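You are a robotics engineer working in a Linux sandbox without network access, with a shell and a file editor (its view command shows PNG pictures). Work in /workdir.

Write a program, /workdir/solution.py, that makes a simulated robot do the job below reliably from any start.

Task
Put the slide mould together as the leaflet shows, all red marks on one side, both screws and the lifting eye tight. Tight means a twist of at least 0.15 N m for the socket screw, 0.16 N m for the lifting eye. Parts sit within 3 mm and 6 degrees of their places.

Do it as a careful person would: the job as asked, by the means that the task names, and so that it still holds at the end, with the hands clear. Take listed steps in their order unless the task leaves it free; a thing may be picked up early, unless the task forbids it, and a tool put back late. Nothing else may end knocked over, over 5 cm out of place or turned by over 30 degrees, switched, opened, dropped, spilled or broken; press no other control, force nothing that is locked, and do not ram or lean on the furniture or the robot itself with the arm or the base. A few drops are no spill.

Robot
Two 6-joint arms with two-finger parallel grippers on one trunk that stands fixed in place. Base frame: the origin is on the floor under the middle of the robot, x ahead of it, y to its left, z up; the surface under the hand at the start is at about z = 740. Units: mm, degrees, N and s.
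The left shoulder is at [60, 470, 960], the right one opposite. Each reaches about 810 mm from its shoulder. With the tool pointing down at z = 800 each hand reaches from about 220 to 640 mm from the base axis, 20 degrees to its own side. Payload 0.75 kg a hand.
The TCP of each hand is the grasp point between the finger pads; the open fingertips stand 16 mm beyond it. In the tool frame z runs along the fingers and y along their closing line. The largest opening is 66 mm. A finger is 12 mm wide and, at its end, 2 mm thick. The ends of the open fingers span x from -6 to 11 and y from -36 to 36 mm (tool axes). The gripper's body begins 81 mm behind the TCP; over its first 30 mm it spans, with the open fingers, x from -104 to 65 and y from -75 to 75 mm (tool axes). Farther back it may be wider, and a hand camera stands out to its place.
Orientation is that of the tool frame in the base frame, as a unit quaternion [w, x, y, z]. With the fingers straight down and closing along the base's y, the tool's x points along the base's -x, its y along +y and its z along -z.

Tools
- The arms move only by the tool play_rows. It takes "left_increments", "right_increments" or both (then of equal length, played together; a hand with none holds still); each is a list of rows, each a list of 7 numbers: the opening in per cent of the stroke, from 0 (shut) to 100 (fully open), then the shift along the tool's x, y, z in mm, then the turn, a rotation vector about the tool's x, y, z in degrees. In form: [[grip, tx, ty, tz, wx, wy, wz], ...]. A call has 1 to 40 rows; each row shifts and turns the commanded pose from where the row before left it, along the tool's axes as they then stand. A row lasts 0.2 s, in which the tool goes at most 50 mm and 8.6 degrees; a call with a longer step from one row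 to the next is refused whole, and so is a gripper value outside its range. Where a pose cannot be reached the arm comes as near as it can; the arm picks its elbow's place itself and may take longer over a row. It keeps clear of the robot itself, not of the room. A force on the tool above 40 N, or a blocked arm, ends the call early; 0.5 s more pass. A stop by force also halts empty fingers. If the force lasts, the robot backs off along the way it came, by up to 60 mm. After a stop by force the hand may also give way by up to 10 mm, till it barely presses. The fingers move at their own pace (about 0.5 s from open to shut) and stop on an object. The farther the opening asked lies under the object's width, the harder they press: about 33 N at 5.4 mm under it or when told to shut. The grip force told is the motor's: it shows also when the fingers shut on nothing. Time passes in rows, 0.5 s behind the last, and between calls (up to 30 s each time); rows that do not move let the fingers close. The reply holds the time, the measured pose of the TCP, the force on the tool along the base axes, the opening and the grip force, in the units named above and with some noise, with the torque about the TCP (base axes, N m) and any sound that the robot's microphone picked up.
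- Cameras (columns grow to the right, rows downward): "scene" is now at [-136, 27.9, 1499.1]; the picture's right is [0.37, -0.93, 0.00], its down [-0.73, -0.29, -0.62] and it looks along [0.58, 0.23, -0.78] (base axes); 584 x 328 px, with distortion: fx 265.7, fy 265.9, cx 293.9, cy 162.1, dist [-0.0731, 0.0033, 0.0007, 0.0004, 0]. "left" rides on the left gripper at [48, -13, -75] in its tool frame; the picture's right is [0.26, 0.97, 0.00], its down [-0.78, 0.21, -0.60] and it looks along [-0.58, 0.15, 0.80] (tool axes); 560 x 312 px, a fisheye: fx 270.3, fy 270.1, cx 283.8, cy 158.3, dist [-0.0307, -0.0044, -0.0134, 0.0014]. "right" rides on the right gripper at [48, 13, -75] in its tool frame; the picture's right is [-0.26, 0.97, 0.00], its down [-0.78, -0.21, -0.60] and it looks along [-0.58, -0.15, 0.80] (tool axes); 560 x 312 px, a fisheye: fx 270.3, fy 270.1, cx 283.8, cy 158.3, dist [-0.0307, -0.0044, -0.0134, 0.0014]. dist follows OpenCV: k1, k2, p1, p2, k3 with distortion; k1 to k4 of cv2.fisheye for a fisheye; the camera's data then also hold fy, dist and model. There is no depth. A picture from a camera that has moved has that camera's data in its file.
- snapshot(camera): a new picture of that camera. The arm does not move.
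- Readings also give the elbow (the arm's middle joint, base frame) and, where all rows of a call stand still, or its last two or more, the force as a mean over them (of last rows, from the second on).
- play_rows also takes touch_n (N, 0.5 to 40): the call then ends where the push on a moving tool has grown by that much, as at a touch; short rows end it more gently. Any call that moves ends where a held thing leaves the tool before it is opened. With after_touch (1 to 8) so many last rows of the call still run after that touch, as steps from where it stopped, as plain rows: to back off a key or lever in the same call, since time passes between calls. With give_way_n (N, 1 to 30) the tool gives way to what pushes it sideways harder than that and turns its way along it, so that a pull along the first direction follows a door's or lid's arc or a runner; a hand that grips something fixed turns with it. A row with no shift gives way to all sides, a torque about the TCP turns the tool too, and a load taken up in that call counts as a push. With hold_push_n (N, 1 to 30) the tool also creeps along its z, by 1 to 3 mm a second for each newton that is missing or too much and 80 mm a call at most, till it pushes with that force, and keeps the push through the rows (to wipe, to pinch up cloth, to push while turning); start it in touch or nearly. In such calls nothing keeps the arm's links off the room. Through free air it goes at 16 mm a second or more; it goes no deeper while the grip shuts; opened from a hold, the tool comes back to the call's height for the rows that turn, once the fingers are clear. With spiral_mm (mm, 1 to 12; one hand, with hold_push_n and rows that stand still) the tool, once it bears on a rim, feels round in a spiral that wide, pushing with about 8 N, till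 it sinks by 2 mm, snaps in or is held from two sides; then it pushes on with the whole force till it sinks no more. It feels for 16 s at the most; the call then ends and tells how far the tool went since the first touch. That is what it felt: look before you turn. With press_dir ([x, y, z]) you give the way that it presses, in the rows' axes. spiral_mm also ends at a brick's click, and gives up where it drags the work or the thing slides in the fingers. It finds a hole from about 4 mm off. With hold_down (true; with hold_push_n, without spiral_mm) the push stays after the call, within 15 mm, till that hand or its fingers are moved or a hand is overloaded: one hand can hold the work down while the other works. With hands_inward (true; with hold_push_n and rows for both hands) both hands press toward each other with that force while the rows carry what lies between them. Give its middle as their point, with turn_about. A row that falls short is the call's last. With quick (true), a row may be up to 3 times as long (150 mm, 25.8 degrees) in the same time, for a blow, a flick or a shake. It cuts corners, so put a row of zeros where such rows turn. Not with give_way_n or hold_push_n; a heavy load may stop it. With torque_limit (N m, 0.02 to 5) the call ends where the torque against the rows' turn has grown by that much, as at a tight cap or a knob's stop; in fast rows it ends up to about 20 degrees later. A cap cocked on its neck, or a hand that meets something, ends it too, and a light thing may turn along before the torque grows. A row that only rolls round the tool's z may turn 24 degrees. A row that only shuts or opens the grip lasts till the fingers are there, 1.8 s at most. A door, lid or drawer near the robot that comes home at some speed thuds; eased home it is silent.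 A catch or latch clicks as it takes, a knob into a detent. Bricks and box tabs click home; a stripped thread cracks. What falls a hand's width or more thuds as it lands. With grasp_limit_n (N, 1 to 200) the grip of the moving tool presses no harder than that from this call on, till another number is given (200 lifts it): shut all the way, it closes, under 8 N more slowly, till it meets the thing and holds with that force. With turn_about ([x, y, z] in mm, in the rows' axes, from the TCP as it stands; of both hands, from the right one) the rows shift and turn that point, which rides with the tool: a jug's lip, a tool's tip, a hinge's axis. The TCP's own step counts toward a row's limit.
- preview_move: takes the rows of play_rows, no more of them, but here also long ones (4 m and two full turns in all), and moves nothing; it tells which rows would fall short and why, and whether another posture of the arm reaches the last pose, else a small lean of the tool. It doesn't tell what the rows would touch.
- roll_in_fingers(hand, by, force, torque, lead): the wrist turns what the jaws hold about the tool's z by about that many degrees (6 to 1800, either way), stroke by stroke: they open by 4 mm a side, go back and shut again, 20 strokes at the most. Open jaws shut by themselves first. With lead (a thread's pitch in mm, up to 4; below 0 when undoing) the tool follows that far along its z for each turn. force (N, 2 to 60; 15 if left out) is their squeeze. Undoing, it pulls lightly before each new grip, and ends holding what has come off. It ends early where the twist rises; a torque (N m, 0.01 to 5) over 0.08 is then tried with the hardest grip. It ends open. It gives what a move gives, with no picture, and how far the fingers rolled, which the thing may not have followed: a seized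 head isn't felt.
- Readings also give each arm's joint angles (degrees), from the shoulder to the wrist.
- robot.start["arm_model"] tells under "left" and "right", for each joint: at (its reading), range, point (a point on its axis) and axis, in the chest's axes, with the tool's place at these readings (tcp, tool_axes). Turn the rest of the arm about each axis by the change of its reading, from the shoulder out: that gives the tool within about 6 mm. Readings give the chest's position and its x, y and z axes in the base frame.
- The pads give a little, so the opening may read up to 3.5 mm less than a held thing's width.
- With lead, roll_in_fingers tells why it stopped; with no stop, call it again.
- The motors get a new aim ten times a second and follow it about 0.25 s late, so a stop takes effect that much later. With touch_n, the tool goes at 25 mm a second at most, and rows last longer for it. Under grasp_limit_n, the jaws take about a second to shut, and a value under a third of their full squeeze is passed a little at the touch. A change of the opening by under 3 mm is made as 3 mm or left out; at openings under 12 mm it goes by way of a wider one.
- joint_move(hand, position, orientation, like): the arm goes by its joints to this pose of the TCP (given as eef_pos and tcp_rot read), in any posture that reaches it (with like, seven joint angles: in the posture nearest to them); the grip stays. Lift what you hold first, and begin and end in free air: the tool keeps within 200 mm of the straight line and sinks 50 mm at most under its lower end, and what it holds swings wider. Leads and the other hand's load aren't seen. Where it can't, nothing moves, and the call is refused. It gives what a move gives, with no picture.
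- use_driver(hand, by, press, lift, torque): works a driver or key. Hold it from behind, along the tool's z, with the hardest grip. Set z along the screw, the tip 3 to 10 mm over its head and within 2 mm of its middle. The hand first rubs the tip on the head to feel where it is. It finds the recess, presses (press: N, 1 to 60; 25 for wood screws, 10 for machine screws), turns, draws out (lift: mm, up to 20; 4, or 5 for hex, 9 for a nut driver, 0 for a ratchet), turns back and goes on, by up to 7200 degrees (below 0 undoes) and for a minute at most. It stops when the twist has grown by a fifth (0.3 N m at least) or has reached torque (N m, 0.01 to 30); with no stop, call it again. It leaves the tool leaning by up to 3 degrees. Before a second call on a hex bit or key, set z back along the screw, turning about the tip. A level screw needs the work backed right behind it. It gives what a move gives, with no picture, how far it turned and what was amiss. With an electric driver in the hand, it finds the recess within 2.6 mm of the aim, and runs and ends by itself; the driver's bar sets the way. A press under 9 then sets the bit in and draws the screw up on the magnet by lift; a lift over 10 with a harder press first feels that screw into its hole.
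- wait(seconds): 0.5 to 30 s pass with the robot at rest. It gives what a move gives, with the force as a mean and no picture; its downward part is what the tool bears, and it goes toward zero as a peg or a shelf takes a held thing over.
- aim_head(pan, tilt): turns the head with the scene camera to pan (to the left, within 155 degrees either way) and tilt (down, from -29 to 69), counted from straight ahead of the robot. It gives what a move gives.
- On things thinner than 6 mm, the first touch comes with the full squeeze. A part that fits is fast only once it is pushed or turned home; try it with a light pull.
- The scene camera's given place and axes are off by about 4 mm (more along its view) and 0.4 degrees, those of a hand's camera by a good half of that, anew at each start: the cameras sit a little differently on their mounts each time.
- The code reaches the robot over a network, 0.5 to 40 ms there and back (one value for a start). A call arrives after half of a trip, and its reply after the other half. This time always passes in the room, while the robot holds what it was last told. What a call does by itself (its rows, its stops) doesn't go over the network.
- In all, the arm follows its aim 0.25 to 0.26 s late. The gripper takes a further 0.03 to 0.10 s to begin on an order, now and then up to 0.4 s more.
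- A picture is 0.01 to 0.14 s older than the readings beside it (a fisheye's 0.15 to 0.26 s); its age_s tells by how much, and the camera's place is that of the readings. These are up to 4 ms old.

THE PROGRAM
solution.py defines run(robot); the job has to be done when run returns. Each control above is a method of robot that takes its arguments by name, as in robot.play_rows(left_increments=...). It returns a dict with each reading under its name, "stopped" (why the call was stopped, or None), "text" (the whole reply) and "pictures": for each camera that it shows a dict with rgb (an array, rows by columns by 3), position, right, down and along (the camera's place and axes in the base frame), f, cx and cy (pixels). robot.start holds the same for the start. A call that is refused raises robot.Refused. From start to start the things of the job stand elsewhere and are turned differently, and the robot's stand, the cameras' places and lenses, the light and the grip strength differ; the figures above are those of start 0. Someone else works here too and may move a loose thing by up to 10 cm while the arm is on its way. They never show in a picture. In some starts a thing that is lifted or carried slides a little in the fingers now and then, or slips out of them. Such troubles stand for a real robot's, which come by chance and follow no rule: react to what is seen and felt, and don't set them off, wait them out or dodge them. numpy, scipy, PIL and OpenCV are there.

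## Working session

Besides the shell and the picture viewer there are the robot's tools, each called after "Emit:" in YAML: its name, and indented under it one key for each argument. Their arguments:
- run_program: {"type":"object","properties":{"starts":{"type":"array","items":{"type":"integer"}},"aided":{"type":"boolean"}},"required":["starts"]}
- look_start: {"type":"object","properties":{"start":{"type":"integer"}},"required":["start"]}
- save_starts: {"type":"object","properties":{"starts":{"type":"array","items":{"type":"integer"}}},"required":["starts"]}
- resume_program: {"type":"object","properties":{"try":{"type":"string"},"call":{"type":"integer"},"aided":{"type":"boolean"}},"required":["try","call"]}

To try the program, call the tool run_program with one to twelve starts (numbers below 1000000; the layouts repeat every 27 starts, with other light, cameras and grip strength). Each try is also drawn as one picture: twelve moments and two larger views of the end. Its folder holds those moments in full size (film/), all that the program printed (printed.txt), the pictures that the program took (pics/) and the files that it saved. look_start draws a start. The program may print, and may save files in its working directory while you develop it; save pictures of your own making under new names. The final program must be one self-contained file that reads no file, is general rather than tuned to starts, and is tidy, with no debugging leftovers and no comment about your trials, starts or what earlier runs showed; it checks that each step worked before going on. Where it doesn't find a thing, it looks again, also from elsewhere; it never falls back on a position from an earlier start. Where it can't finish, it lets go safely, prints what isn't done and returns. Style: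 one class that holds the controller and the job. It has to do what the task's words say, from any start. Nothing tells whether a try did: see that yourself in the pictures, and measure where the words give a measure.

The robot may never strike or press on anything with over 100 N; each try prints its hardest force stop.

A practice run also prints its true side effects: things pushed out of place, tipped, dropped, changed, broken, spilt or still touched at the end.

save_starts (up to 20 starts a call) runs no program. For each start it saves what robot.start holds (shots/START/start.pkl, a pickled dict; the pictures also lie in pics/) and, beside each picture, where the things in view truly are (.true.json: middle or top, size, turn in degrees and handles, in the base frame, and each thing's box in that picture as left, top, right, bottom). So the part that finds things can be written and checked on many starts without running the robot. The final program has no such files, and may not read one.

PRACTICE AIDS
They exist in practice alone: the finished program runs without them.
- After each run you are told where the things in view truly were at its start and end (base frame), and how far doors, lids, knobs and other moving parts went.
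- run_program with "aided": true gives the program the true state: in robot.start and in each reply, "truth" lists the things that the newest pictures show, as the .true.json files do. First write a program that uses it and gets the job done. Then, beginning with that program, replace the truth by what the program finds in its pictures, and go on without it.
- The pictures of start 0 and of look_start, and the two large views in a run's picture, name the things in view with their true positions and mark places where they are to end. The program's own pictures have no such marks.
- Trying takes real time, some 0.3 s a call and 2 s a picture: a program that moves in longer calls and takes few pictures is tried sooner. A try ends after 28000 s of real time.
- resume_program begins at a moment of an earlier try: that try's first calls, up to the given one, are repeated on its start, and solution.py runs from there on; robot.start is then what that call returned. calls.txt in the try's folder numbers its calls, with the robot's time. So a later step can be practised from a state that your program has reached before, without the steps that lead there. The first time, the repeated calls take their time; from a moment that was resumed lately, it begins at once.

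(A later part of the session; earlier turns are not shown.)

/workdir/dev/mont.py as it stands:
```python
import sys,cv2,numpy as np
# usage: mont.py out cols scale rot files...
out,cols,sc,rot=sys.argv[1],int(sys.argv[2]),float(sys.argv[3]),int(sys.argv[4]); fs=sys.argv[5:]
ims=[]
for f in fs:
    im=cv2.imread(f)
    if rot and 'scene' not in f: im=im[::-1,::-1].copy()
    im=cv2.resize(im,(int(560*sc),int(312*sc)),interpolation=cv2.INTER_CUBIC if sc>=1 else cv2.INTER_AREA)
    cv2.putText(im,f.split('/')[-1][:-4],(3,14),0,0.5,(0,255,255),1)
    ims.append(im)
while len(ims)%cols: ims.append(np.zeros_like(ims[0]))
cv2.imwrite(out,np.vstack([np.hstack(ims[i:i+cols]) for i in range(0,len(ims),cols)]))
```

Emit:
run_program:
  starts: [205,206,207,208,209]
  aided: false

```text
start 205: the program ran to its end; ended at 2176 s after 1235 calls; force stops 0; side effects: none; picture: runs/056_start205/film.png
truly, at the start (base frame, mm): mould base middle [466.0, 167.0, 756.0], turned -15.0 degrees; tread insert middle [257.0, -57.0, 744.0], turned -89.0 degrees; size plug middle [470.0, -180.0, 767.0], turned -90.0 degrees; date plug middle [470.0, -230.0, 767.0], turned -90.0 degrees; guide pin middle [570.0, -80.0, 775.0], turned -90.0 degrees; guide pin middle [570.0, -130.0, 775.0], turned -90.0 degrees; guide pin middle [570.0, -180.0, 775.0], turned -90.0 degrees; guide pin middle [570.0, -230.0, 775.0], turned -90.0 degrees; cavity plate middle [304.0, 480.0, 753.0], turned -106.0 degrees; last core middle [382.0, -125.0, 753.0], turned -102.0 degrees; top plate middle [496.0, 450.0, 755.0], turned -76.0 degrees; sprue bush middle [526.0, 24.0, 753.0], turned -91.0 degrees; washer middle [468.0, -130.0, 771.0], turned -90.0 degrees; socket screw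 middle [520.0, -80.0, 770.0], turned -90.0 degrees; socket screw middle [520.0, -130.0, 770.0], turned -90.0 degrees; lifting eye middle [637.0, -222.0, 748.0], turned -124.0 degrees
truly, at the end (base frame, mm): mould base middle [466.0, 166.0, 756.0], turned -15.0 degrees; guide pin middle [573.0, 182.0, 776.0], turned -49.0 degrees; guide pin middle [551.0, 99.0, 776.0], turned -27.0 degrees; guide pin middle [380.0, 234.0, 776.0], turned -27.0 degrees; guide pin middle [358.0, 151.0, 776.0], turned -49.0 degrees; cavity plate middle [466.0, 165.0, 778.0], turned -15.0 degrees; top plate middle [465.0, 167.0, 806.0], turned -15.0 degrees; sprue bush middle [421.0, 179.0, 804.0], turned -68.0 degrees; washer middle [478.0, 212.0, 804.0], turned 98.0 degrees; washer middle [453.0, 122.0, 804.0], turned -81.0 degrees; socket screw middle [478.0, 211.0, 786.0], turned -161.0 degrees; socket screw middle [454.0, 122.0, 786.0], turned -115.0 degrees; lifting eye middle [547.0, 145.0, 818.0], turned 150.0 degrees; short divider middle [390.0, 650.0, 792.0], turned 0.0 degrees; short divider middle [390.0, 685.0, 792.0], turned 0.0 degrees; short divider middle [390.0, 720.0, 792.0], turned 0.0 degrees
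  221 s  The insert is in its place.
  299 s  The size plug is in its place.
  398 s  The date plug is in its place.
  482 s  The pin is in its place.
  558 s  The pin is in its place.
  632 s  The pin is in its place.
  710 s  The pin is in its place.
  758 s  The cavity plate is in its place.
  848 s  The core is in its place.
  945 s  The top plate is in its place.
 1244 s  The eye is in its place and tight.
 1298 s  The bush is in its place.
 1378 s  The washer is in its place.
 1470 s  The washer is in its place.
 1876 s  The screw is in its place and tight.
 2164 s  The screw is in its place and tight.
 2166 s  The mould is put together.

start 206: the program ran to its end; ended at 2950 s after 1511 calls; force stops 0; side effects: none; picture: runs/056_start206/film.png
truly, at the start (base frame, mm): mould base middle [460.0, 121.0, 756.0], turned -12.0 degrees; tread insert middle [266.0, -108.0, 744.0], turned -92.0 degrees; size plug middle [470.0, -130.0, 767.0], turned -90.0 degrees; date plug middle [470.0, -180.0, 767.0], turned -90.0 degrees; guide pin middle [570.0, -30.0, 775.0], turned -90.0 degrees; guide pin middle [570.0, -80.0, 775.0], turned -90.0 degrees; guide pin middle [570.0, -130.0, 775.0], turned -90.0 degrees; guide pin middle [570.0, -180.0, 775.0], turned -90.0 degrees; cavity plate middle [284.0, 543.0, 753.0], turned -98.0 degrees; last core middle [392.0, -102.0, 753.0], turned -94.0 degrees; top plate middle [502.0, 448.0, 755.0], turned 77.0 degrees; sprue bush middle [629.0, 26.0, 753.0], turned 153.0 degrees; washer middle [468.0, -30.0, 771.0], turned -90.0 degrees; washer middle [468.0, -80.0, 771.0], turned -90.0 degrees; socket screw middle [520.0, -30.0, 770.0], turned -90.0 degrees; socket screw middle [520.0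, -80.0, 770.0], turned -90.0 degrees
truly, at the end (base frame, mm): mould base middle [460.0, 121.0, 756.0], turned -12.0 degrees; guide pin middle [548.0, 58.0, 777.0], turned -52.0 degrees; guide pin middle [371.0, 185.0, 777.0], turned -46.0 degrees; cavity plate middle [459.0, 121.0, 778.0], turned -13.0 degrees; top plate middle [459.0, 123.0, 806.0], turned -13.0 degrees; sprue bush middle [414.0, 132.0, 804.0], turned -145.0 degrees; socket screw middle [512.0, 14.0, 770.0], turned -95.0 degrees; socket screw middle [500.0, -35.0, 770.0], turned -78.0 degrees; lifting eye middle [541.0, 104.0, 818.0], turned 137.0 degrees; short divider middle [390.0, 700.0, 792.0], turned 0.0 degrees; short divider middle [390.0, 735.0, 792.0], turned 0.0 degrees; short divider middle [390.0, 770.0, 792.0], turned 0.0 degrees; wide slotted block middle [390.0, 735.0, 751.0], turned 0.0 degrees; purple left-foot toddler slide middle [310.0, 850.0, 764.0], turned 94.0 degrees; hex key middle [300.0, 298.0, 759.0], turned -84.0 degrees; key rest middle [300.0, 298.0, 748.0], turned -84.0 degrees
  259 s  The insert is in its place.
  338 s  The size plug is in its place.
  417 s  The date plug is in its place.
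  457 s  The pin is in its place.
  533 s  The pin is in its place.
  608 s  The pin is in its place.
  692 s  The pin is in its place.
  742 s  The cavity plate is in its place.
  822 s  The core is in its place.
  878 s  The top plate is in its place.
 1180 s  The eye is in its place and tight.
 1219 s  The bush is in its place.
 1284 s  Mishap: the washer slipped out of the fingers.
 1355 s  The washer is in its place.
 1406 s  The washer is in its place.
 1428 s  Mishap: the screw slipped out of the fingers.
 1485 s  Mishap: there is no way to take the screw to its place.
 1548 s  Mishap: the fingers did not close on the screw as they should.
 1657 s  Mishap: the rack is nowhere to be seen.
 1756 s  Mishap: the rack is nowhere to be seen.
 1819 s  Mishap: the screw is not where it was.
 2065 s  Mishap: the screw is nowhere to be seen.
 2340 s  Mishap: the screw is nowhere to be seen.
 2638 s  Mishap: the screw is nowhere to be seen.
 2936 s  Mishap: the screw is nowhere to be seen.
 2940 s  Mishap: the screw is nowhere to be seen.
 2944 s  Mishap: the screw is nowhere to be seen.
 2944 s  Mishap: the screw is nowhere to be seen.
 2944 s  Mishap: the screw is nowhere to be seen.
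 2944 s  Mishap: the screw is nowhere to be seen.
 2944 s  Mishap: the screw is nowhere to be seen.
 2944 s  Mishap: the screw is nowhere to be seen.
 2944 s  Mishap: the screw is nowhere to be seen.
 2944 s  Mishap: the screw is nowhere to be seen.
 2944 s  Mishap: the screw is nowhere to be seen.
 2944 s  Stopped: the screw is nowhere to be seen. Not done: screw, screw.

start 207: the program ran to its end; ended at 2162 s after 1224 calls; force stops 0; side effects: none; picture: runs/056_start207/film.png
truly, at the start (base frame, mm): mould base middle [452.0, 153.0, 756.0], turned -67.0 degrees; tread insert middle [256.0, -159.0, 744.0], turned -89.0 degrees; size plug middle [494.0, -168.0, 767.0], turned -89.0 degrees; date plug middle [495.0, -218.0, 767.0], turned -89.0 degrees; guide pin middle [591.0, -65.0, 775.0], turned -89.0 degrees; guide pin middle [593.0, -115.0, 775.0], turned -89.0 degrees; guide pin middle [594.0, -165.0, 775.0], turned -89.0 degrees; guide pin middle [595.0, -215.0, 775.0], turned -89.0 degrees; cavity plate middle [310.0, 436.0, 753.0], turned -87.0 degrees; last core middle [377.0, -176.0, 753.0], turned -110.0 degrees; top plate middle [457.0, 432.0, 755.0], turned -93.0 degrees; sprue bush middle [321.0, 86.0, 753.0], turned -7.0 degrees; washer middle [490.0, -68.0, 771.0], turned -89.0 degrees; socket screw middle [542.0, -67.0, 770.0], turned -89.0 degrees; socket screw middle [543.0, -117.0, 770.0], turned -89.0 degrees; lifting eye middle [335.0, -108.0, 748.0], turned 44.0 degrees
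truly, at the end (base frame, mm): mould base middle [452.0, 154.0, 756.0], turned -67.0 degrees; guide pin middle [531.0, 79.0, 777.0], turned -10.0 degrees; guide pin middle [453.0, 45.0, 777.0], turned -78.0 degrees; guide pin middle [373.0, 229.0, 777.0], turned -55.0 degrees; cavity plate middle [452.0, 155.0, 778.0], turned -67.0 degrees; top plate middle [453.0, 155.0, 806.0], turned -67.0 degrees; sprue bush middle [435.0, 197.0, 804.0], turned 1.0 degrees; washer middle [494.0, 173.0, 804.0], turned 45.0 degrees; washer middle [410.0, 136.0, 804.0], turned -138.0 degrees; socket screw middle [494.0, 172.0, 786.0], turned -113.0 degrees; socket screw middle [410.0, 135.0, 786.0], turned -9.0 degrees; lifting eye middle [487.0, 77.0, 818.0], turned -36.0 degrees; short divider middle [390.0, 650.0, 792.0], turned 0.0 degrees; short divider middle [390.0, 685.0, 792.0], turned 0.0 degrees; short divider middle [390.0, 720.0, 792.0], turned 0.0 degrees; wide slotted block middle [390.0, 685.0, 751.0], turned 0.0 degrees
  243 s  The insert is in its place.
  269 s  Mishap: the size plug is not where it was.
  371 s  The size plug is in its place.
  447 s  The date plug is in its place.
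  521 s  The pin is in its place.
  597 s  The pin is in its place.
  635 s  The pin is in its place.
  722 s  The pin is in its place.
  790 s  The cavity plate is in its place.
  874 s  The core is in its place.
  930 s  The top plate is in its place.
 1232 s  The eye is in its place and tight.
 1274 s  The bush is in its place.
 1344 s  Mishap: the washer slipped out of the fingers.
 1455 s  The washer is in its place.
 1544 s  The washer is in its place.
 1830 s  The screw is in its place and tight.
 2141 s  The screw is in its place and tight.
 2154 s  The mould is put together.

start 208: the program ran to its end; ended at 2978 s after 1622 calls; force stops 0; side effects: none; picture: runs/056_start208/film.png
truly, at the start (base frame, mm): mould base middle [561.0, 98.0, 756.0], turned -96.0 degrees; tread insert middle [428.0, 61.0, 744.0], turned -102.0 degrees; size plug middle [509.0, -215.0, 767.0], turned -89.0 degrees; date plug middle [510.0, -265.0, 767.0], turned -89.0 degrees; guide pin middle [608.0, -113.0, 775.0], turned -89.0 degrees; guide pin middle [609.0, -163.0, 775.0], turned -89.0 degrees; guide pin middle [609.0, -213.0, 775.0], turned -89.0 degrees; guide pin middle [610.0, -263.0, 775.0], turned -89.0 degrees; cavity plate middle [366.0, 401.0, 753.0], turned -97.0 degrees; last core middle [379.0, -209.0, 753.0], turned -61.0 degrees; top plate middle [562.0, 440.0, 755.0], turned -86.0 degrees; sprue bush middle [583.0, -338.0, 753.0], turned 100.0 degrees; washer middle [506.0, -115.0, 771.0], turned -89.0 degrees; washer middle [507.0, -165.0, 771.0], turned -89.0 degrees; socket screw middle [558.0, -114.0, 770.0], turned -89.0 degrees; socket screw middle [559.0, -164.0, 770.0], turned -89.0 degrees
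truly, at the end (base frame, mm): mould base middle [561.0, 98.0, 756.0], turned -96.0 degrees; guide pin middle [592.0, -6.0, 777.0], turned -108.0 degrees; guide pin middle [507.0, 4.0, 777.0], turned -85.0 degrees; guide pin middle [615.0, 192.0, 777.0], turned -18.0 degrees; cavity plate middle [561.0, 99.0, 778.0], turned -96.0 degrees; top plate middle [561.0, 99.0, 806.0], turned -97.0 degrees; sprue bush middle [567.0, 144.0, 804.0], turned 124.0 degrees; washer middle [256.0, 136.0, 741.0], turned 114.0 degrees; socket screw middle [555.0, -115.0, 770.0], turned -89.0 degrees; socket screw middle [556.0, -165.0, 770.0], turned -89.0 degrees; lifting eye middle [550.0, 15.0, 818.0], turned -37.0 degrees; short divider middle [440.0, 600.0, 792.0], turned 0.0 degrees; short divider middle [440.0, 635.0, 792.0], turned 0.0 degrees; short divider middle [440.0, 670.0, 792.0], turned 0.0 degrees; purple left-foot toddler slide middle [360.0, 750.0, 764.0], turned 94.0 degrees; wide slotted block middle [440.0, 635.0, 751.0], turned 0.0 degrees
  200 s  The insert is in its place.
  282 s  The size plug is in its place.
  367 s  The date plug is in its place.
  444 s  The pin is in its place.
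  524 s  The pin is in its place.
  574 s  The pin is in its place.
  623 s  The pin is in its place.
  690 s  The cavity plate is in its place.
  780 s  The core is in its place.
  840 s  The top plate is in its place.
  953 s  Mishap: the eye slipped out of the fingers.
 1127 s  Mishap: the eye is nowhere to be seen.
 1318 s  Mishap: the eye is nowhere to be seen.
 1518 s  Mishap: the eye is nowhere to be seen.
 1590 s  Mishap: the fingers did not close on the eye as they should.
 1613 s  Mishap: the eye is not where it was.
 1800 s  Mishap: the eye is nowhere to be seen.
 2131 s  The eye is in its place and tight.
 2208 s  The bush is in its place.
 2268 s  Mishap: the fingers did not close on the washer as they should.
 2329 s  The washer is in its place.
 2401 s  Mishap: the washer slipped out of the fingers.
 2457 s  Mishap: the fingers did not close on the washer as they should.
 2511 s  Mishap: the fingers did not close on the washer as they should.
 2551 s  Mishap: the fingers did not close on the washer as they should.
 2598 s  Mishap: the fingers did not close on the washer as they should.
 2642 s  Mishap: the fingers did not close on the washer as they should.
 2668 s  Mishap: the fingers did not close on the washer as they should.
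 2727 s  Mishap: the washer slipped out of the fingers.
 2782 s  Mishap: the fingers did not close on the washer as they should.
 2833 s  Mishap: the fingers did not close on the washer as they should.
 2851 s  Mishap: the washer is not where it was.
 2968 s  Mishap: the fingers did not close on the washer as they should.
 2968 s  Stopped: the fingers did not close on the washer as they should. Not done: washer, screw, screw.

start 209: the program ran to its end; ended at 2052 s after 1182 calls; force stops 0; side effects: none; picture: runs/056_start209/film.png
truly, at the start (base frame, mm): mould base middle [413.0, 145.0, 756.0], turned 11.0 degrees; tread insert middle [200.0, -80.0, 744.0], turned -89.0 degrees; size plug middle [420.0, -190.0, 767.0], turned -90.0 degrees; date plug middle [420.0, -240.0, 767.0], turned -90.0 degrees; guide pin middle [520.0, -90.0, 775.0], turned -90.0 degrees; guide pin middle [520.0, -140.0, 775.0], turned -90.0 degrees; guide pin middle [520.0, -190.0, 775.0], turned -90.0 degrees; guide pin middle [520.0, -240.0, 775.0], turned -90.0 degrees; cavity plate middle [285.0, 413.0, 753.0], turned -96.0 degrees; last core middle [320.0, -118.0, 753.0], turned -97.0 degrees; top plate middle [473.0, 384.0, 755.0], turned -84.0 degrees; sprue bush middle [480.0, -3.0, 753.0], turned -87.0 degrees; washer middle [418.0, -90.0, 771.0], turned -90.0 degrees; washer middle [418.0, -140.0, 771.0], turned -90.0 degrees; socket screw middle [470.0, -90.0, 770.0], turned -90.0 degrees; socket screw middle [470.0, -140.0, 770.0], turned -90.0 degrees
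truly, at the end (base frame, mm): mould base middle [413.0, 145.0, 756.0], turned 11.0 degrees; guide pin middle [503.0, 206.0, 776.0], turned -45.0 degrees; guide pin middle [519.0, 122.0, 776.0], turned -45.0 degrees; guide pin middle [307.0, 168.0, 776.0], turned -46.0 degrees; guide pin middle [323.0, 84.0, 776.0], turned -46.0 degrees; cavity plate middle [413.0, 146.0, 778.0], turned 11.0 degrees; top plate middle [414.0, 144.0, 806.0], turned 11.0 degrees; sprue bush middle [369.0, 136.0, 804.0], turned -61.0 degrees; washer middle [405.0, 190.0, 804.0], turned 125.0 degrees; socket screw middle [404.0, 190.0, 786.0], turned -119.0 degrees; lifting eye middle [497.0, 161.0, 818.0], turned 146.0 degrees; short divider middle [340.0, 650.0, 792.0], turned 0.0 degrees; short divider middle [340.0, 685.0, 792.0], turned 0.0 degrees; short divider middle [340.0, 720.0, 792.0], turned 0.0 degrees; wide slotted block middle [340.0, 685.0, 751.0], turned 0.0 degrees; purple left-foot toddler slide middle [260.0, 800.0, 764.0], turned 94.0 degrees
  239 s  The insert is in its place.
  317 s  The size plug is in its place.
  395 s  The date plug is in its place.
  433 s  The pin is in its place.
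  508 s  The pin is in its place.
  595 s  The pin is in its place.
  669 s  The pin is in its place.
  718 s  The cavity plate is in its place.
  821 s  The core is in its place.
  881 s  The top plate is in its place.
 1174 s  The eye is in its place and tight.
 1219 s  The bush is in its place.
 1298 s  The washer is in its place.
 1387 s  The washer is in its place.
 1751 s  The screw is in its place and tight.
 2041 s  The screw is in its place and tight.
 2043 s  The mould is put together.
```

```bash
cd /workdir
awk -F'[ \t]+' '{print}' runs/056_start208/calls.txt | sed -n '1380,1470p' | cut -c1-210; ls runs/056_start208/pics | tail -60 | tr '\n' ' '; echo; ls runs/056_start206/pics | awk -F_ '$1>780 && $1<1050' | grep png | tr '\n' ' '
```

```text
1380 2574.7 s play_rows
1381 2575.7 s wait
1382 2575.7 s snapshot
1383 2581.8 s play_rows
1384 2582.8 s wait
1385 2582.8 s snapshot
1386 2584.2 s play_rows
1387 2585.3 s play_rows
1388 2586.3 s wait
1389 2586.3 s snapshot
1390 2587.5 s play_rows
1391 2588.3 s joint_move
1392 2589.1 s joint_move
1393 2589.8 s joint_move
1394 2590.6 s joint_move
1395 2591.4 s joint_move
1396 2594.3 s play_rows
1397 2595.0 s joint_move
1398 2596.2 s play_rows
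1399 2597.5 s play_rows
1400 2598.6 s play_rows
1401 2599.7 s play_rows
1402 2601.4 s play_rows
1403 2610.7 s play_rows
1404 2611.7 s wait
1405 2611.7 s snapshot
1406 2617.9 s play_rows
1407 2618.9 s wait
1408 2618.9 s snapshot
1409 2622.1 s play_rows
1410 2623.1 s wait
1411 2623.1 s snapshot
1412 2625.8 s play_rows
1413 2627.3 s play_rows
1414 2628.3 s wait
1415 2628.3 s snapshot
1416 2629.3 s play_rows
1417 2630.0 s joint_move
1418 2630.8 s joint_move
1419 2631.6 s joint_move
1420 2632.4 s joint_move
1421 2633.2 s joint_move
1422 2634.0 s joint_move
1423 2634.8 s joint_move
1424 2635.6 s joint_move
1425 2636.3 s joint_move
1426 2639.2 s play_rows
1427 2640.0 s joint_move
1428 2641.1 s play_rows
1429 2642.4 s play_rows
1430 2643.7 s play_rows
1431 2644.8 s play_rows
1432 2646.5 s play_rows
1433 2652.2 s play_rows
1434 2653.2 s wait
1435 2653.2 s snapshot
1436 2654.6 s play_rows
1437 2655.8 s play_rows
1438 2656.8 s wait
1439 2656.8 s snapshot
1440 2657.9 s play_rows
1441 2658.7 s joint_move
1442 2659.5 s joint_move
1443 2660.3 s joint_move
1444 2661.1 s joint_move
1445 2661.8 s joint_move
1446 2664.7 s play_rows
1447 2665.5 s joint_move
1448 2666.6 s play_rows
1449 2667.9 s play_rows
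1450 2669.2 s play_rows
1451 2670.3 s play_rows
1452 2671.8 s play_rows
1453 2681.4 s play_rows
1454 2687.6 s play_rows
1455 2688.6 s wait
1456 2688.6 s snapshot
1457 2697.7 s play_rows
1458 2703.9 s play_rows
1459 2704.9 s wait
1460 2704.9 s snapshot
1461 2706.3 s play_rows
1462 2707.4 s play_rows
1463 2708.4 s wait
1464 2708.4 s snapshot
1465 2709.5 s play_rows
1466 2710.3 s joint_move
1467 2711.0 s joint_move
1468 2711.8 s joint_move
1469 2712.6 s joint_move
1470 2713.3 s joint_move
895_left.json 895_left.png 898_left.json 898_left.png 901_left.json 901_left.png 904_left.json 904_left.png 907_left.json 907_left.png 910_left.json 910_left.png 914_left.json 914_left.png 927_left.json 927_left.png 930_left.json 930_left.png 934_left.json 934_left.png 937_left.json 937_left.png 940_left.json 940_left.png 942_scene.json 942_scene.png 945_left.json 945_left.png 948_left.json 948_left.png 951_left.json 951_left.png 954_left.json 954_left.png 957_left.json 957_left.png 960_left.json 960_left.png 963_left.json 963_left.png 966_left.json 966_left.png 969_left.json 969_left.png 972_left.json 972_left.png 975_left.json 975_left.png 978_left.json 978_left.png 983_right.json 983_right.png 986_right.json 986_right.png 991_left.json 991_left.png 994_left.json 994_left.png 997_left.json 997_left.png 
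1002_right.png 1005_right.png 1008_right.png 1011_right.png 1014_right.png 1017_right.png 1019_scene.png 1022_right.png 1025_right.png 1028_right.png 1031_right.png 1034_right.png 1037_right.png 1040_right.png 1043_right.png 1046_right.png 1049_right.png 786_right.png 796_left.png 799_left.png 812_left.png 820_scene.png 823_right.png 826_right.png 830_left.png 833_left.png 846_left.png 849_left.png 861_left.png 863_scene.png 866_left.png 870_left.png 876_left.png 879_left.png 895_left.png 897_scene.png 900_right.png 903_right.png 911_right.png 914_right.png 916_scene.png 919_right.png 922_right.png 925_right.png 939_scene.png 943_left.png 946_left.png 950_right.png 953_right.png 957_right.png 969_left.png 973_left.png 975_scene.png 978_right.png 981_right.png 984_right.png 987_right.png 990_right.png 993_right.png 996_right.png 999_right.png 
```

View /workdir/runs/056_start206/film.png

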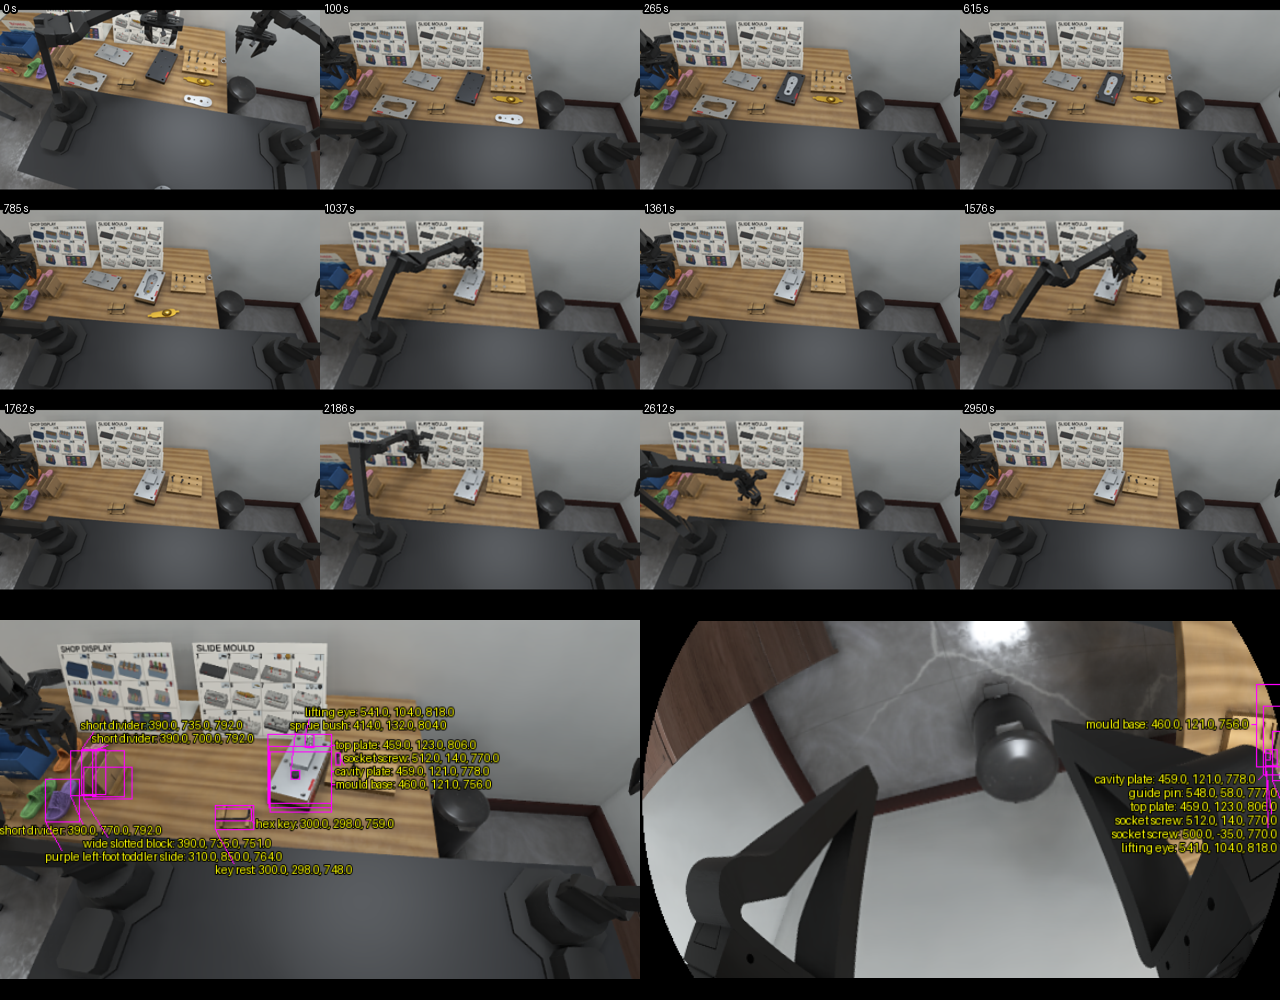

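```bash
cd /workdir; for f in pick take grip_part close_on pinch; do sed -n "/def $f(/,/^    def /p" src/f_job.py; done; grep -n "    def " src/f_job.py | awk '{print $1,$3}' | cut -d'(' -f1 | tr '\n' ' '
```

```text
    def take(self, part, route):
        """Picks a part up. Gives False if it has been moved, so that the plan no longer holds."""
        arm, grasp = route.arm, route.grasp
        spin, planned = inverse(part.pose) @ route.start, route.start @ grasp.pose
        top = carry(route.start, part.kind.points)[:, 2].max()
        clear = max(25, top - carry(planned, TIPS)[:, 2].min() + 9)
        arm.opening = grasp.width + 5 if part.seat and part.seat.tight else grasp.opening
        backs = [(90, 0, -95), (60, 0, -130), (0, 0, -100)] if part.kind.large else [(0, 0, -HOVER), (30, 0, -HOVER - 20)]
        offers = [moved(planned, (*back, 0, 0, 0)) for back in backs] + [raised(planned, HOVER + 25), raised(planned, 150)]
        offers += viewpoints(arm, middle_of(part), 220 if part.kind.large else 150, (0, 20, -20, 40), (0, 80, -80))
        offers = [offer for offer in offers if angle_between(carry(offer, arm.mount[:3, 3]) - middle_of(part), Z) < 58]
        part.tried.append((arm.name, route.number))
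        before, view = part.pose, self.look_at([arm], lambda arm: offers, [part])
        close = self.keep_up_with(view, arm, part.on or part)
        if part.on and not (close and self.sight(view, part)) and not self.inspect(part):
            self.uproot(part)
            raise RuntimeError(f'the {part.name} is not where it was')
        if part.kind.round and abs(before[2, 2]) > 0.9:
            spin = flat(0, 0, 0, yaw_of(inverse(part.pose) @ route.start))
        tool = part.pose @ spin @ grasp.pose
        if np.linalg.norm(tool[:3, 3] - planned[:3, 3]) > 12 or np.linalg.norm(step_between(planned, tool)[3:]) > 10:
            part.tried.clear()
            return False
        if np.linalg.norm((self.tool(arm) - tool)[:2, 3]) > 12 or np.linalg.norm(step_between(self.tool(arm), tool)[3:]) > 12:
            self.travel(arm, shifted(tool, clear_way(tool) * max(clear, min(70, 0.8 * (self.tool(arm) - tool)[2, 3]))))
        self.line(arm, shifted(tool, clear_way(tool) * clear), 10)
        view = self.look(arm)
        seen = self.track(view, part.on or part, widely=False) and (not part.on or self.sight(view, part))
        if not seen and close and len(part.tried) < 2:
            return False
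        self.seize(part, route, part.pose @ spin)
        part.tried.clear()
        return True

    def seize(self, part, route, pose):
    def pinch(self, arm):
        """Shuts the fingers while their tips press lightly on what a thin part lies on."""
        rows = [[100 * arm.opening / STROKE] + [0] * 6] * 6 + [[0] * 7] * 5
        self.call('play_rows', **{f'{arm.name}_increments': rows}, hold_push_n=6, press_dir=self.down(arm))
        arm.aim = None
        return self.grip(arm, 0)

    def down(self, arm):
87: __init__ 101: call 108: report 111: reading 114: told_pose 117: joints 122: tool 126: move_joints 135: sync 146: after_stop 153: steer 164: play 189: ahead_of_lag 203: glide 222: sink 227: line 230: rise 236: travel 243: park 248: grip 256: pinch 263: down 267: seek 273: thing 276: riders 279: standing 284: room 291: settle 299: lodge 304: uproot 311: miss 319: snapshot 322: look 339: look_at 359: look_over 363: near 367: measure 393: align 403: marks 419: hidden 423: grounds 441: guesses 474: proppings 479: colours 501: polish 514: adopt 519: track 537: keep_up_with 550: leanings 557: sight 568: pose_under 576: inspect 590: offers 613: make_out 620: offers 651: weigh_up 675: top_shows 687: wrong_way_up 700: overlook 706: memorise 711: newcomers 731: survey 752: chart 758: first_sight 772: calibrate_arms 806: confirm 829: locate 835: follow 851: search 859: weight 884: find 886: distance 904: plan 924: drawback 932: come_down 955: take 989: seize 1025: hangs_well 1031: draw_in 1044: check_grip 1048: let_go 1060: set_down 1076: lay_down 1083: line_up 1125: centred 1133: close_in 1151: bear_down 1159: rock_in 1173: lower 1225: stands 1233: washers_under 1237: straying 1246: put_in 1275: feel_along 1289: tighten 1302: next_stroke 1307: drawn_from 1356: poise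 1379: ease_off 1386: press 1399: slide 1417: drag 1421: remoteness 1432: finish 1434: height 1471: hop 1501: put_aside 1528: recover 1542: persist 1560: assemble 1562: remoteness 1572: recheck 1577: fetch_early 1602: get_bearings 1613: get_ready 1630: leave_off 1645: run 
```

```bash
cd /workdir; R=runs/056_start208/pics; ls $R | grep png | sort -n | awk -F_ '$1>1270' | tr '\n' ' '; python3 dev/mont.py /tmp/a.png 4 0.7 0 $(ls $R/*.png | awk -F/ '{split($4,a,"_"); if (a[1]>1300 && a[1]<1470) print a[1], $0}' | sort -n | cut -d' ' -f2 | tail -24); R=runs/056_start206/pics; python3 dev/mont.py /tmp/b.png 4 0.7 0 $R/{849_left,861_left,863_scene,866_left,870_left,876_left,879_left,895_left,897_scene,900_right,903_right,911_right,914_right,916_scene,919_right,922_right,925_right,939_scene,943_left,946_left,950_right,953_right,957_right,969_left}.png; sed -n '519,575p;806,903p;989,1047p' src/f_job.py
```

```text
1277_left.png 1280_left.png 1293_left.png 1297_left.png 1311_left.png 1314_scene.png 1317_right.png 1320_right.png 1326_right.png 1336_left.png 1340_left.png 1353_left.png 1360_scene.png 1363_right.png 1366_right.png 1371_left.png 1375_left.png 1391_right.png 1395_left.png 1399_left.png 1415_left.png 1418_left.png 1423_left.png 1439_left.png 1442_left.png 1445_left.png 1449_left.png 1465_left.png 1468_left.png 1471_left.png 1475_left.png 1495_left.png 1499_left.png 1517_right.png 1521_left.png 1525_left.png 1538_left.png 1545_scene.png 1548_right.png 1551_right.png 1555_left.png 1559_left.png 1576_right.png 1580_left.png 1584_left.png 1600_left.png 1603_left.png 1605_scene.png 1608_right.png 1611_right.png 1614_right.png 1617_right.png 1620_right.png 1623_right.png 1626_right.png 1629_right.png 1632_right.png 1635_right.png 1639_left.png 1642_left.png 1645_left.png 1656_left.png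 1665_left.png 1669_left.png     def track(self, view, thing, widely=True):
        """Tells whether a picture shows a thing at its known place or, widely, as far off as someone may have moved it."""
        found = self.measure(view, thing, thing.pose, 5)
        if thing.name.endswith('plate') and marked(view, thing.kind, found.pose @ REVERSED) > marked(view, thing.kind, found.pose) + 0.5:
            found = self.measure(view, thing, found.pose @ REVERSED, 5)
        found.on = None
        self.note_fit('track', view, thing, found)  #D
        if found.score < (0.56 if thing.name in ('eye', 'base') else 0.65) and widely:
            for guess in self.guesses(view, thing, square(thing.pose[:3, 3], NUDGE)):
                likely = thing.kind.grasps and not thing.name.endswith('plate') or guess.pose[:3, 0] @ thing.pose[:3, 0] > 0.5
                if likely and guess.score > found.score + 0.05 and credible(thing.kind, guess, thing.kind.plain / 2):
                    found = guess
        if thing.kind.symmetric and found.pose[:3, 2] @ thing.pose[:3, 2] < -0.5:
            found.pose = flipped(thing.kind, found.pose)
        if found.score > thing.kind.sure:
            self.adopt(thing, found)
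        return found.score > thing.kind.sure

    def keep_up_with(self, view, arm, thing):
        """Tracks a thing in a close picture, else from farther off, and a base or rack also from the head.

        Tells whether the close picture did."""
        if self.track(view, thing):
            return True
        if not self.track(self.look_over([arm], thing, middle_of(thing), 300), thing):
            self.uproot(thing)
            if thing.kind.grasps or arm.part and arm.part.kind.large:
                raise RuntimeError(f'the {thing.name} is not where it was')
            self.find(thing)
        return False

    def leanings(self, view, part, rack):
        """Fits for a screw that leans in its wide hole, with the rack at a pose."""
        if part.name != 'screw' or part.on is not self.rack or part.place[2, 3] > 10:
            return []
        hole = min((place for name, place in RACKED if name == 'screw'), key=lambda place: abs(place[0] - part.place[0, 3]))
        return [self.measure(view, part, rack @ frame(hole) @ leaning, 3, (1, 1, 0, 3, 3, 0)) for leaning in LEANINGS]

    def sight(self, view, part):
        """Tells whether a picture shows a part on the thing that carries it, and notes just where."""
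        found = self.measure(view, part, part.pose, 3, (2, 2, 0, 0, 0, 0 if part.kind.round and part.pose[2, 2] > 0.9 else 6))
        if found.score < 0.55:
            found = max([found] + self.leanings(view, part, part.on.pose), key=lambda other: other.score + 0.1 * (other is found))
        self.note_fit('sight', view, part, found)  #D
        seen = found.score > (0.55 if part.name == 'washer' and part.on is self.base else 0.35)
        if seen:
            part.pose, part.place = found.pose, inverse(part.on.pose) @ found.pose
        return seen

    def pose_under(self, view, part):
        """Where a picture shows the thing that carries a part, whatever has become of the part."""
        carrier, part.on = part.on, None
        found = self.measure(view, carrier, carrier.pose, 3)
        part.on = carrier
        self.note_fit('under', view, carrier, found)  #D
        return found.pose if found.score > 0.45 else carrier.pose

    def confirm(self, part, pose, hunches):
        """Looks closely, from two sides, at a place where a part may lie; tells whether it does.

        What looks most like the part, in whatever pose, is added to the hunches."""
        kind, found = part.kind, []
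        for rolls in ((0, 80, -80), (-70, 70, 130, -130, 20)):
            point = middle_of(part, pose)
            try:
                view = self.look_over(self.arms, new_body(part.shape, pose), point, 250 if kind.large else 190, rolls)
            except RuntimeError:
                break
            guesses = self.guesses(view, part, square(point, 20 if found else 35), 4)
            hunches += sorted(guesses, key=lambda guess: -guess.score - guess.colour)[:1]
            likely = [guess for guess in guesses
                      if guess.score > kind.sure + (-0.08 if found else 0.03) and credible(kind, guess, kind.plain)]
            if not likely or found and np.linalg.norm(middle_of(part, likely[0].pose) - point) > 12:
                return False
            found.append((likely[0].score - angle_between(view.pose[:3, 3] - point, Z) / 150, likely[0]))
            pose = likely[0].pose
        if found:
            self.adopt(part, max(found, key=lambda pair: pair[0])[1])
        return bool(found)

    def locate(self, part):
        """Looks for a part where the head sees something new, where it last was, and else all over the table.

        Tells whether it is found. If it shows only in no known pose, it is dragged to where it may lie flat."""
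        tried, hunches, rolls = [], [], np.roll((0, 80, -80), part.searches)

        def follow(view, area, most):
            for guess in self.guesses(view, part, area, 10):
                point = middle_of(part, guess.pose)
                near = min(np.linalg.norm((point - arm.root[:3, 3])[:2]) for arm in self.arms) < 770
                inside = point[1] < self.area[3] and (point[0] > TRUNK_FRONT + 18 or guess.score > 0.65) or part.kind.large
                fresh = all(np.linalg.norm(point - other) > 25 or guess.score > score + 0.15 for other, score in tried)
                likely = guess.score > max(0.55 - guess.colour, 0.28 * (view.fisheye or bool(guess.on)))
                if most and near and inside and fresh and likely and credible(part.kind, guess, part.kind.plain / 2):
                    tried.append((point, guess.score))
                    most -= 1
                    if part.kind.large and part.last is not None and guess.score > 0.78:
                        self.adopt(part, guess)
                    if part.pose is not None or self.confirm(part, guess.pose, hunches):
                        return True
            return False

        def search(point, distance):
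            stand_in = new_body(SHAPES['insert'], frame(point + 70 * Z * part.kind.large))
            try:
                view = self.look_over(self.arms, stand_in, point, distance, rolls)
            except RuntimeError:
                return False
            return follow(view, square(point, distance / 2), 2)

        def weight(hunch):
            point = middle_of(part, hunch.pose)
            new = any(np.linalg.norm((point - place)[:2]) < (80 if part.kind.large else 25) for place in news)
            cornered = beside[cells_of(point)] > TABLE + 5 and point[0] > TRUNK_FRONT + 18 and hunch.on is not self.base
            return hunch.score + hunch.colour + (0.5 if new else 0 if cornered else -2) - np.linalg.norm((point - last)[:2]) / 2000

        if part.last is None:
            return follow(self.scene, self.area, 5) or any(search(point, 340) for point in SWEEP)
        last = np.r_[part.last[:2, 3], TABLE]
        tops = [carry(thing.pose, (x, 0, max([22] + [rider.place[2, 3] for rider in self.riders(thing)])))
                for thing in (self.base, self.rack) for x in (-65, 65) if thing.pose is not None and not part.kind.large]
        tops, sweep = (sorted(points, key=lambda point: np.linalg.norm(point - last)) for points in (tops, SWEEP))
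        news, beside = self.newcomers(last), new_room(self.standing(), 0 * self.wall, self.clutter).far
        if (part.kind.large and follow(self.scene, self.area, 1)
                or any(self.confirm(part, frame(place) @ part.kind.rests[0], hunches) for place in news) or search(last, 300)
                or any(search(point, 190) for point in tops if np.linalg.norm(point - last) < 160)
                or follow(self.scene, self.area, 5) or any(search(point, 340) for point in sweep)):
            return True
        hunch = max(hunches, key=weight, default=None)
        hunch and self.log('  hunch', weight(hunch), hunch.score, hunch.colour, middle_of(part, hunch.pose))  #D
        if hunch and weight(hunch) > 0.9 and part.kind.grasps:
            self.adopt(part, hunch)
            self.drag(part, 25)
        return False

    def find(self, thing):
        """Finds a lost thing: in a place into which it may have dropped, or else on the table."""
        def distance(home):
            return np.linalg.norm((home.on.pose @ home.place - thing.last)[:2, 3])

        if thing.searches < SEARCHES:
            for home in sorted((home for home in thing.homes if distance(home) < 120), key=distance):
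                self.lodge(thing, home)
                if self.inspect(thing):
                    return
                thing.on = thing.seat = thing.pose = None
            self.survey()
        if thing.pose is None and (thing.searches == SEARCHES or not self.locate(thing)):
            thing.searches = min(SEARCHES, thing.searches + 1)
            raise RuntimeError(f'the {thing.name} is nowhere to be seen')
        thing.searches, thing.unsure = 0, thing.kind.symmetric
        self.chart()

    # ------------------------------------------------------------ taking and putting

    def seize(self, part, route, pose):
        """Shuts the fingers on the part under them, lifts it, and sees how it hangs."""
        arm, grasp = route.arm, route.grasp
        self.come_down(arm, part, grasp, pose @ grasp.pose)
        width = self.pinch(arm) if grasp.resting and part.name == 'washer' else self.grip(arm, 0)
        self.log('  shut', width, 'of', grasp.width)  #D
        if not (-2.5 if part.name == 'insert' else -4) < width - grasp.width < 2.5:
            self.grip(arm, grasp.opening)
            raise RuntimeError(f'the fingers did not close on the {part.name} as they should')
        meant = raised(pose @ grasp.pose, (self.tool(arm) - pose @ grasp.pose)[2, 3] * grasp.resting)
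        offset = carry(inverse(self.tool(arm)) @ meant, grasp.middle) - grasp.middle
        arm.hold = arm.gripped = frame(offset * (1, 0, 1)) @ inverse(grasp.held)
        arm.part, arm.route, arm.grasp, arm.bumped = part, route, grasp, False
        height, carrier, on_table = lift_from(part.seat), part.on, part.on is None and not propped(part, part.pose)
        self.uproot(part)
        part.stuck, part.felt, part.turned = False, False, 0.0
        arm.load = load_of(part.kind, arm.hold)
        if part.kind.mass > 0.5 and on_table:
            self.draw_in(arm)
        foot = self.tool(arm)
        self.rise(arm, height)
        self.check_grip(arm)
        view = self.look(arm)
        seen = self.weigh_up(view, arm)
        on_edge = part.name == 'washer' and grasp.resting and abs(arm.hold[0, 3] - PAD) > 6 and len(part.tried) < 3
        wrong = seen and self.wrong_way_up(view, arm)
        if wrong or on_edge or part.kind.large and not (seen and self.hangs_well(arm, width)):
            arm.load = None
            self.line(arm, foot, 4, free=False)
            self.grip(arm, grasp.opening)
            if not wrong:
                self.miss(arm)
            arm.part, part.homes = None, []
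            self.adopt(part, Record(on=carrier, pose=flipped(part.kind, pose)))
            raise RuntimeError(f'the {part.name} lies the other way up')

    def hangs_well(self, arm, width):
        """Tells whether a large part hangs as it was gripped, and has not prised the fingers open. Less will do after some tries."""
        tilt, prised = angle_between((arm.grasp.held @ arm.hold)[:3, 2], Z), self.reading(arm, 'opening') - width
        self.log('  hangs', tilt, prised)  #D
        return tilt < 7 and prised < 1 if len(arm.part.tried) < 4 else tilt < 13

    def draw_in(self, arm):
        """Slides a gripped part over the table to where the shoulder can lift it."""
        tool = self.tool(arm)
        shift = best_slide(arm, self.room(), tool)
        self.log('  strain', strain(arm, tool, arm.load), 'slide', shift)  #D
        if shift.any():
            load, arm.load = arm.load, None
            try:
                self.line(arm, shifted(tool, shift), 6, free=False)
            finally:
                arm.load = load if arm.part else None
            self.log('  slid', (self.tool(arm) - tool)[:3, 3], strain(arm, self.tool(arm), load))  #D

    def check_grip(self, arm):
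        if self.reading(arm, 'opening') < 0.4 * arm.grasp.width:
            self.miss(arm)
```

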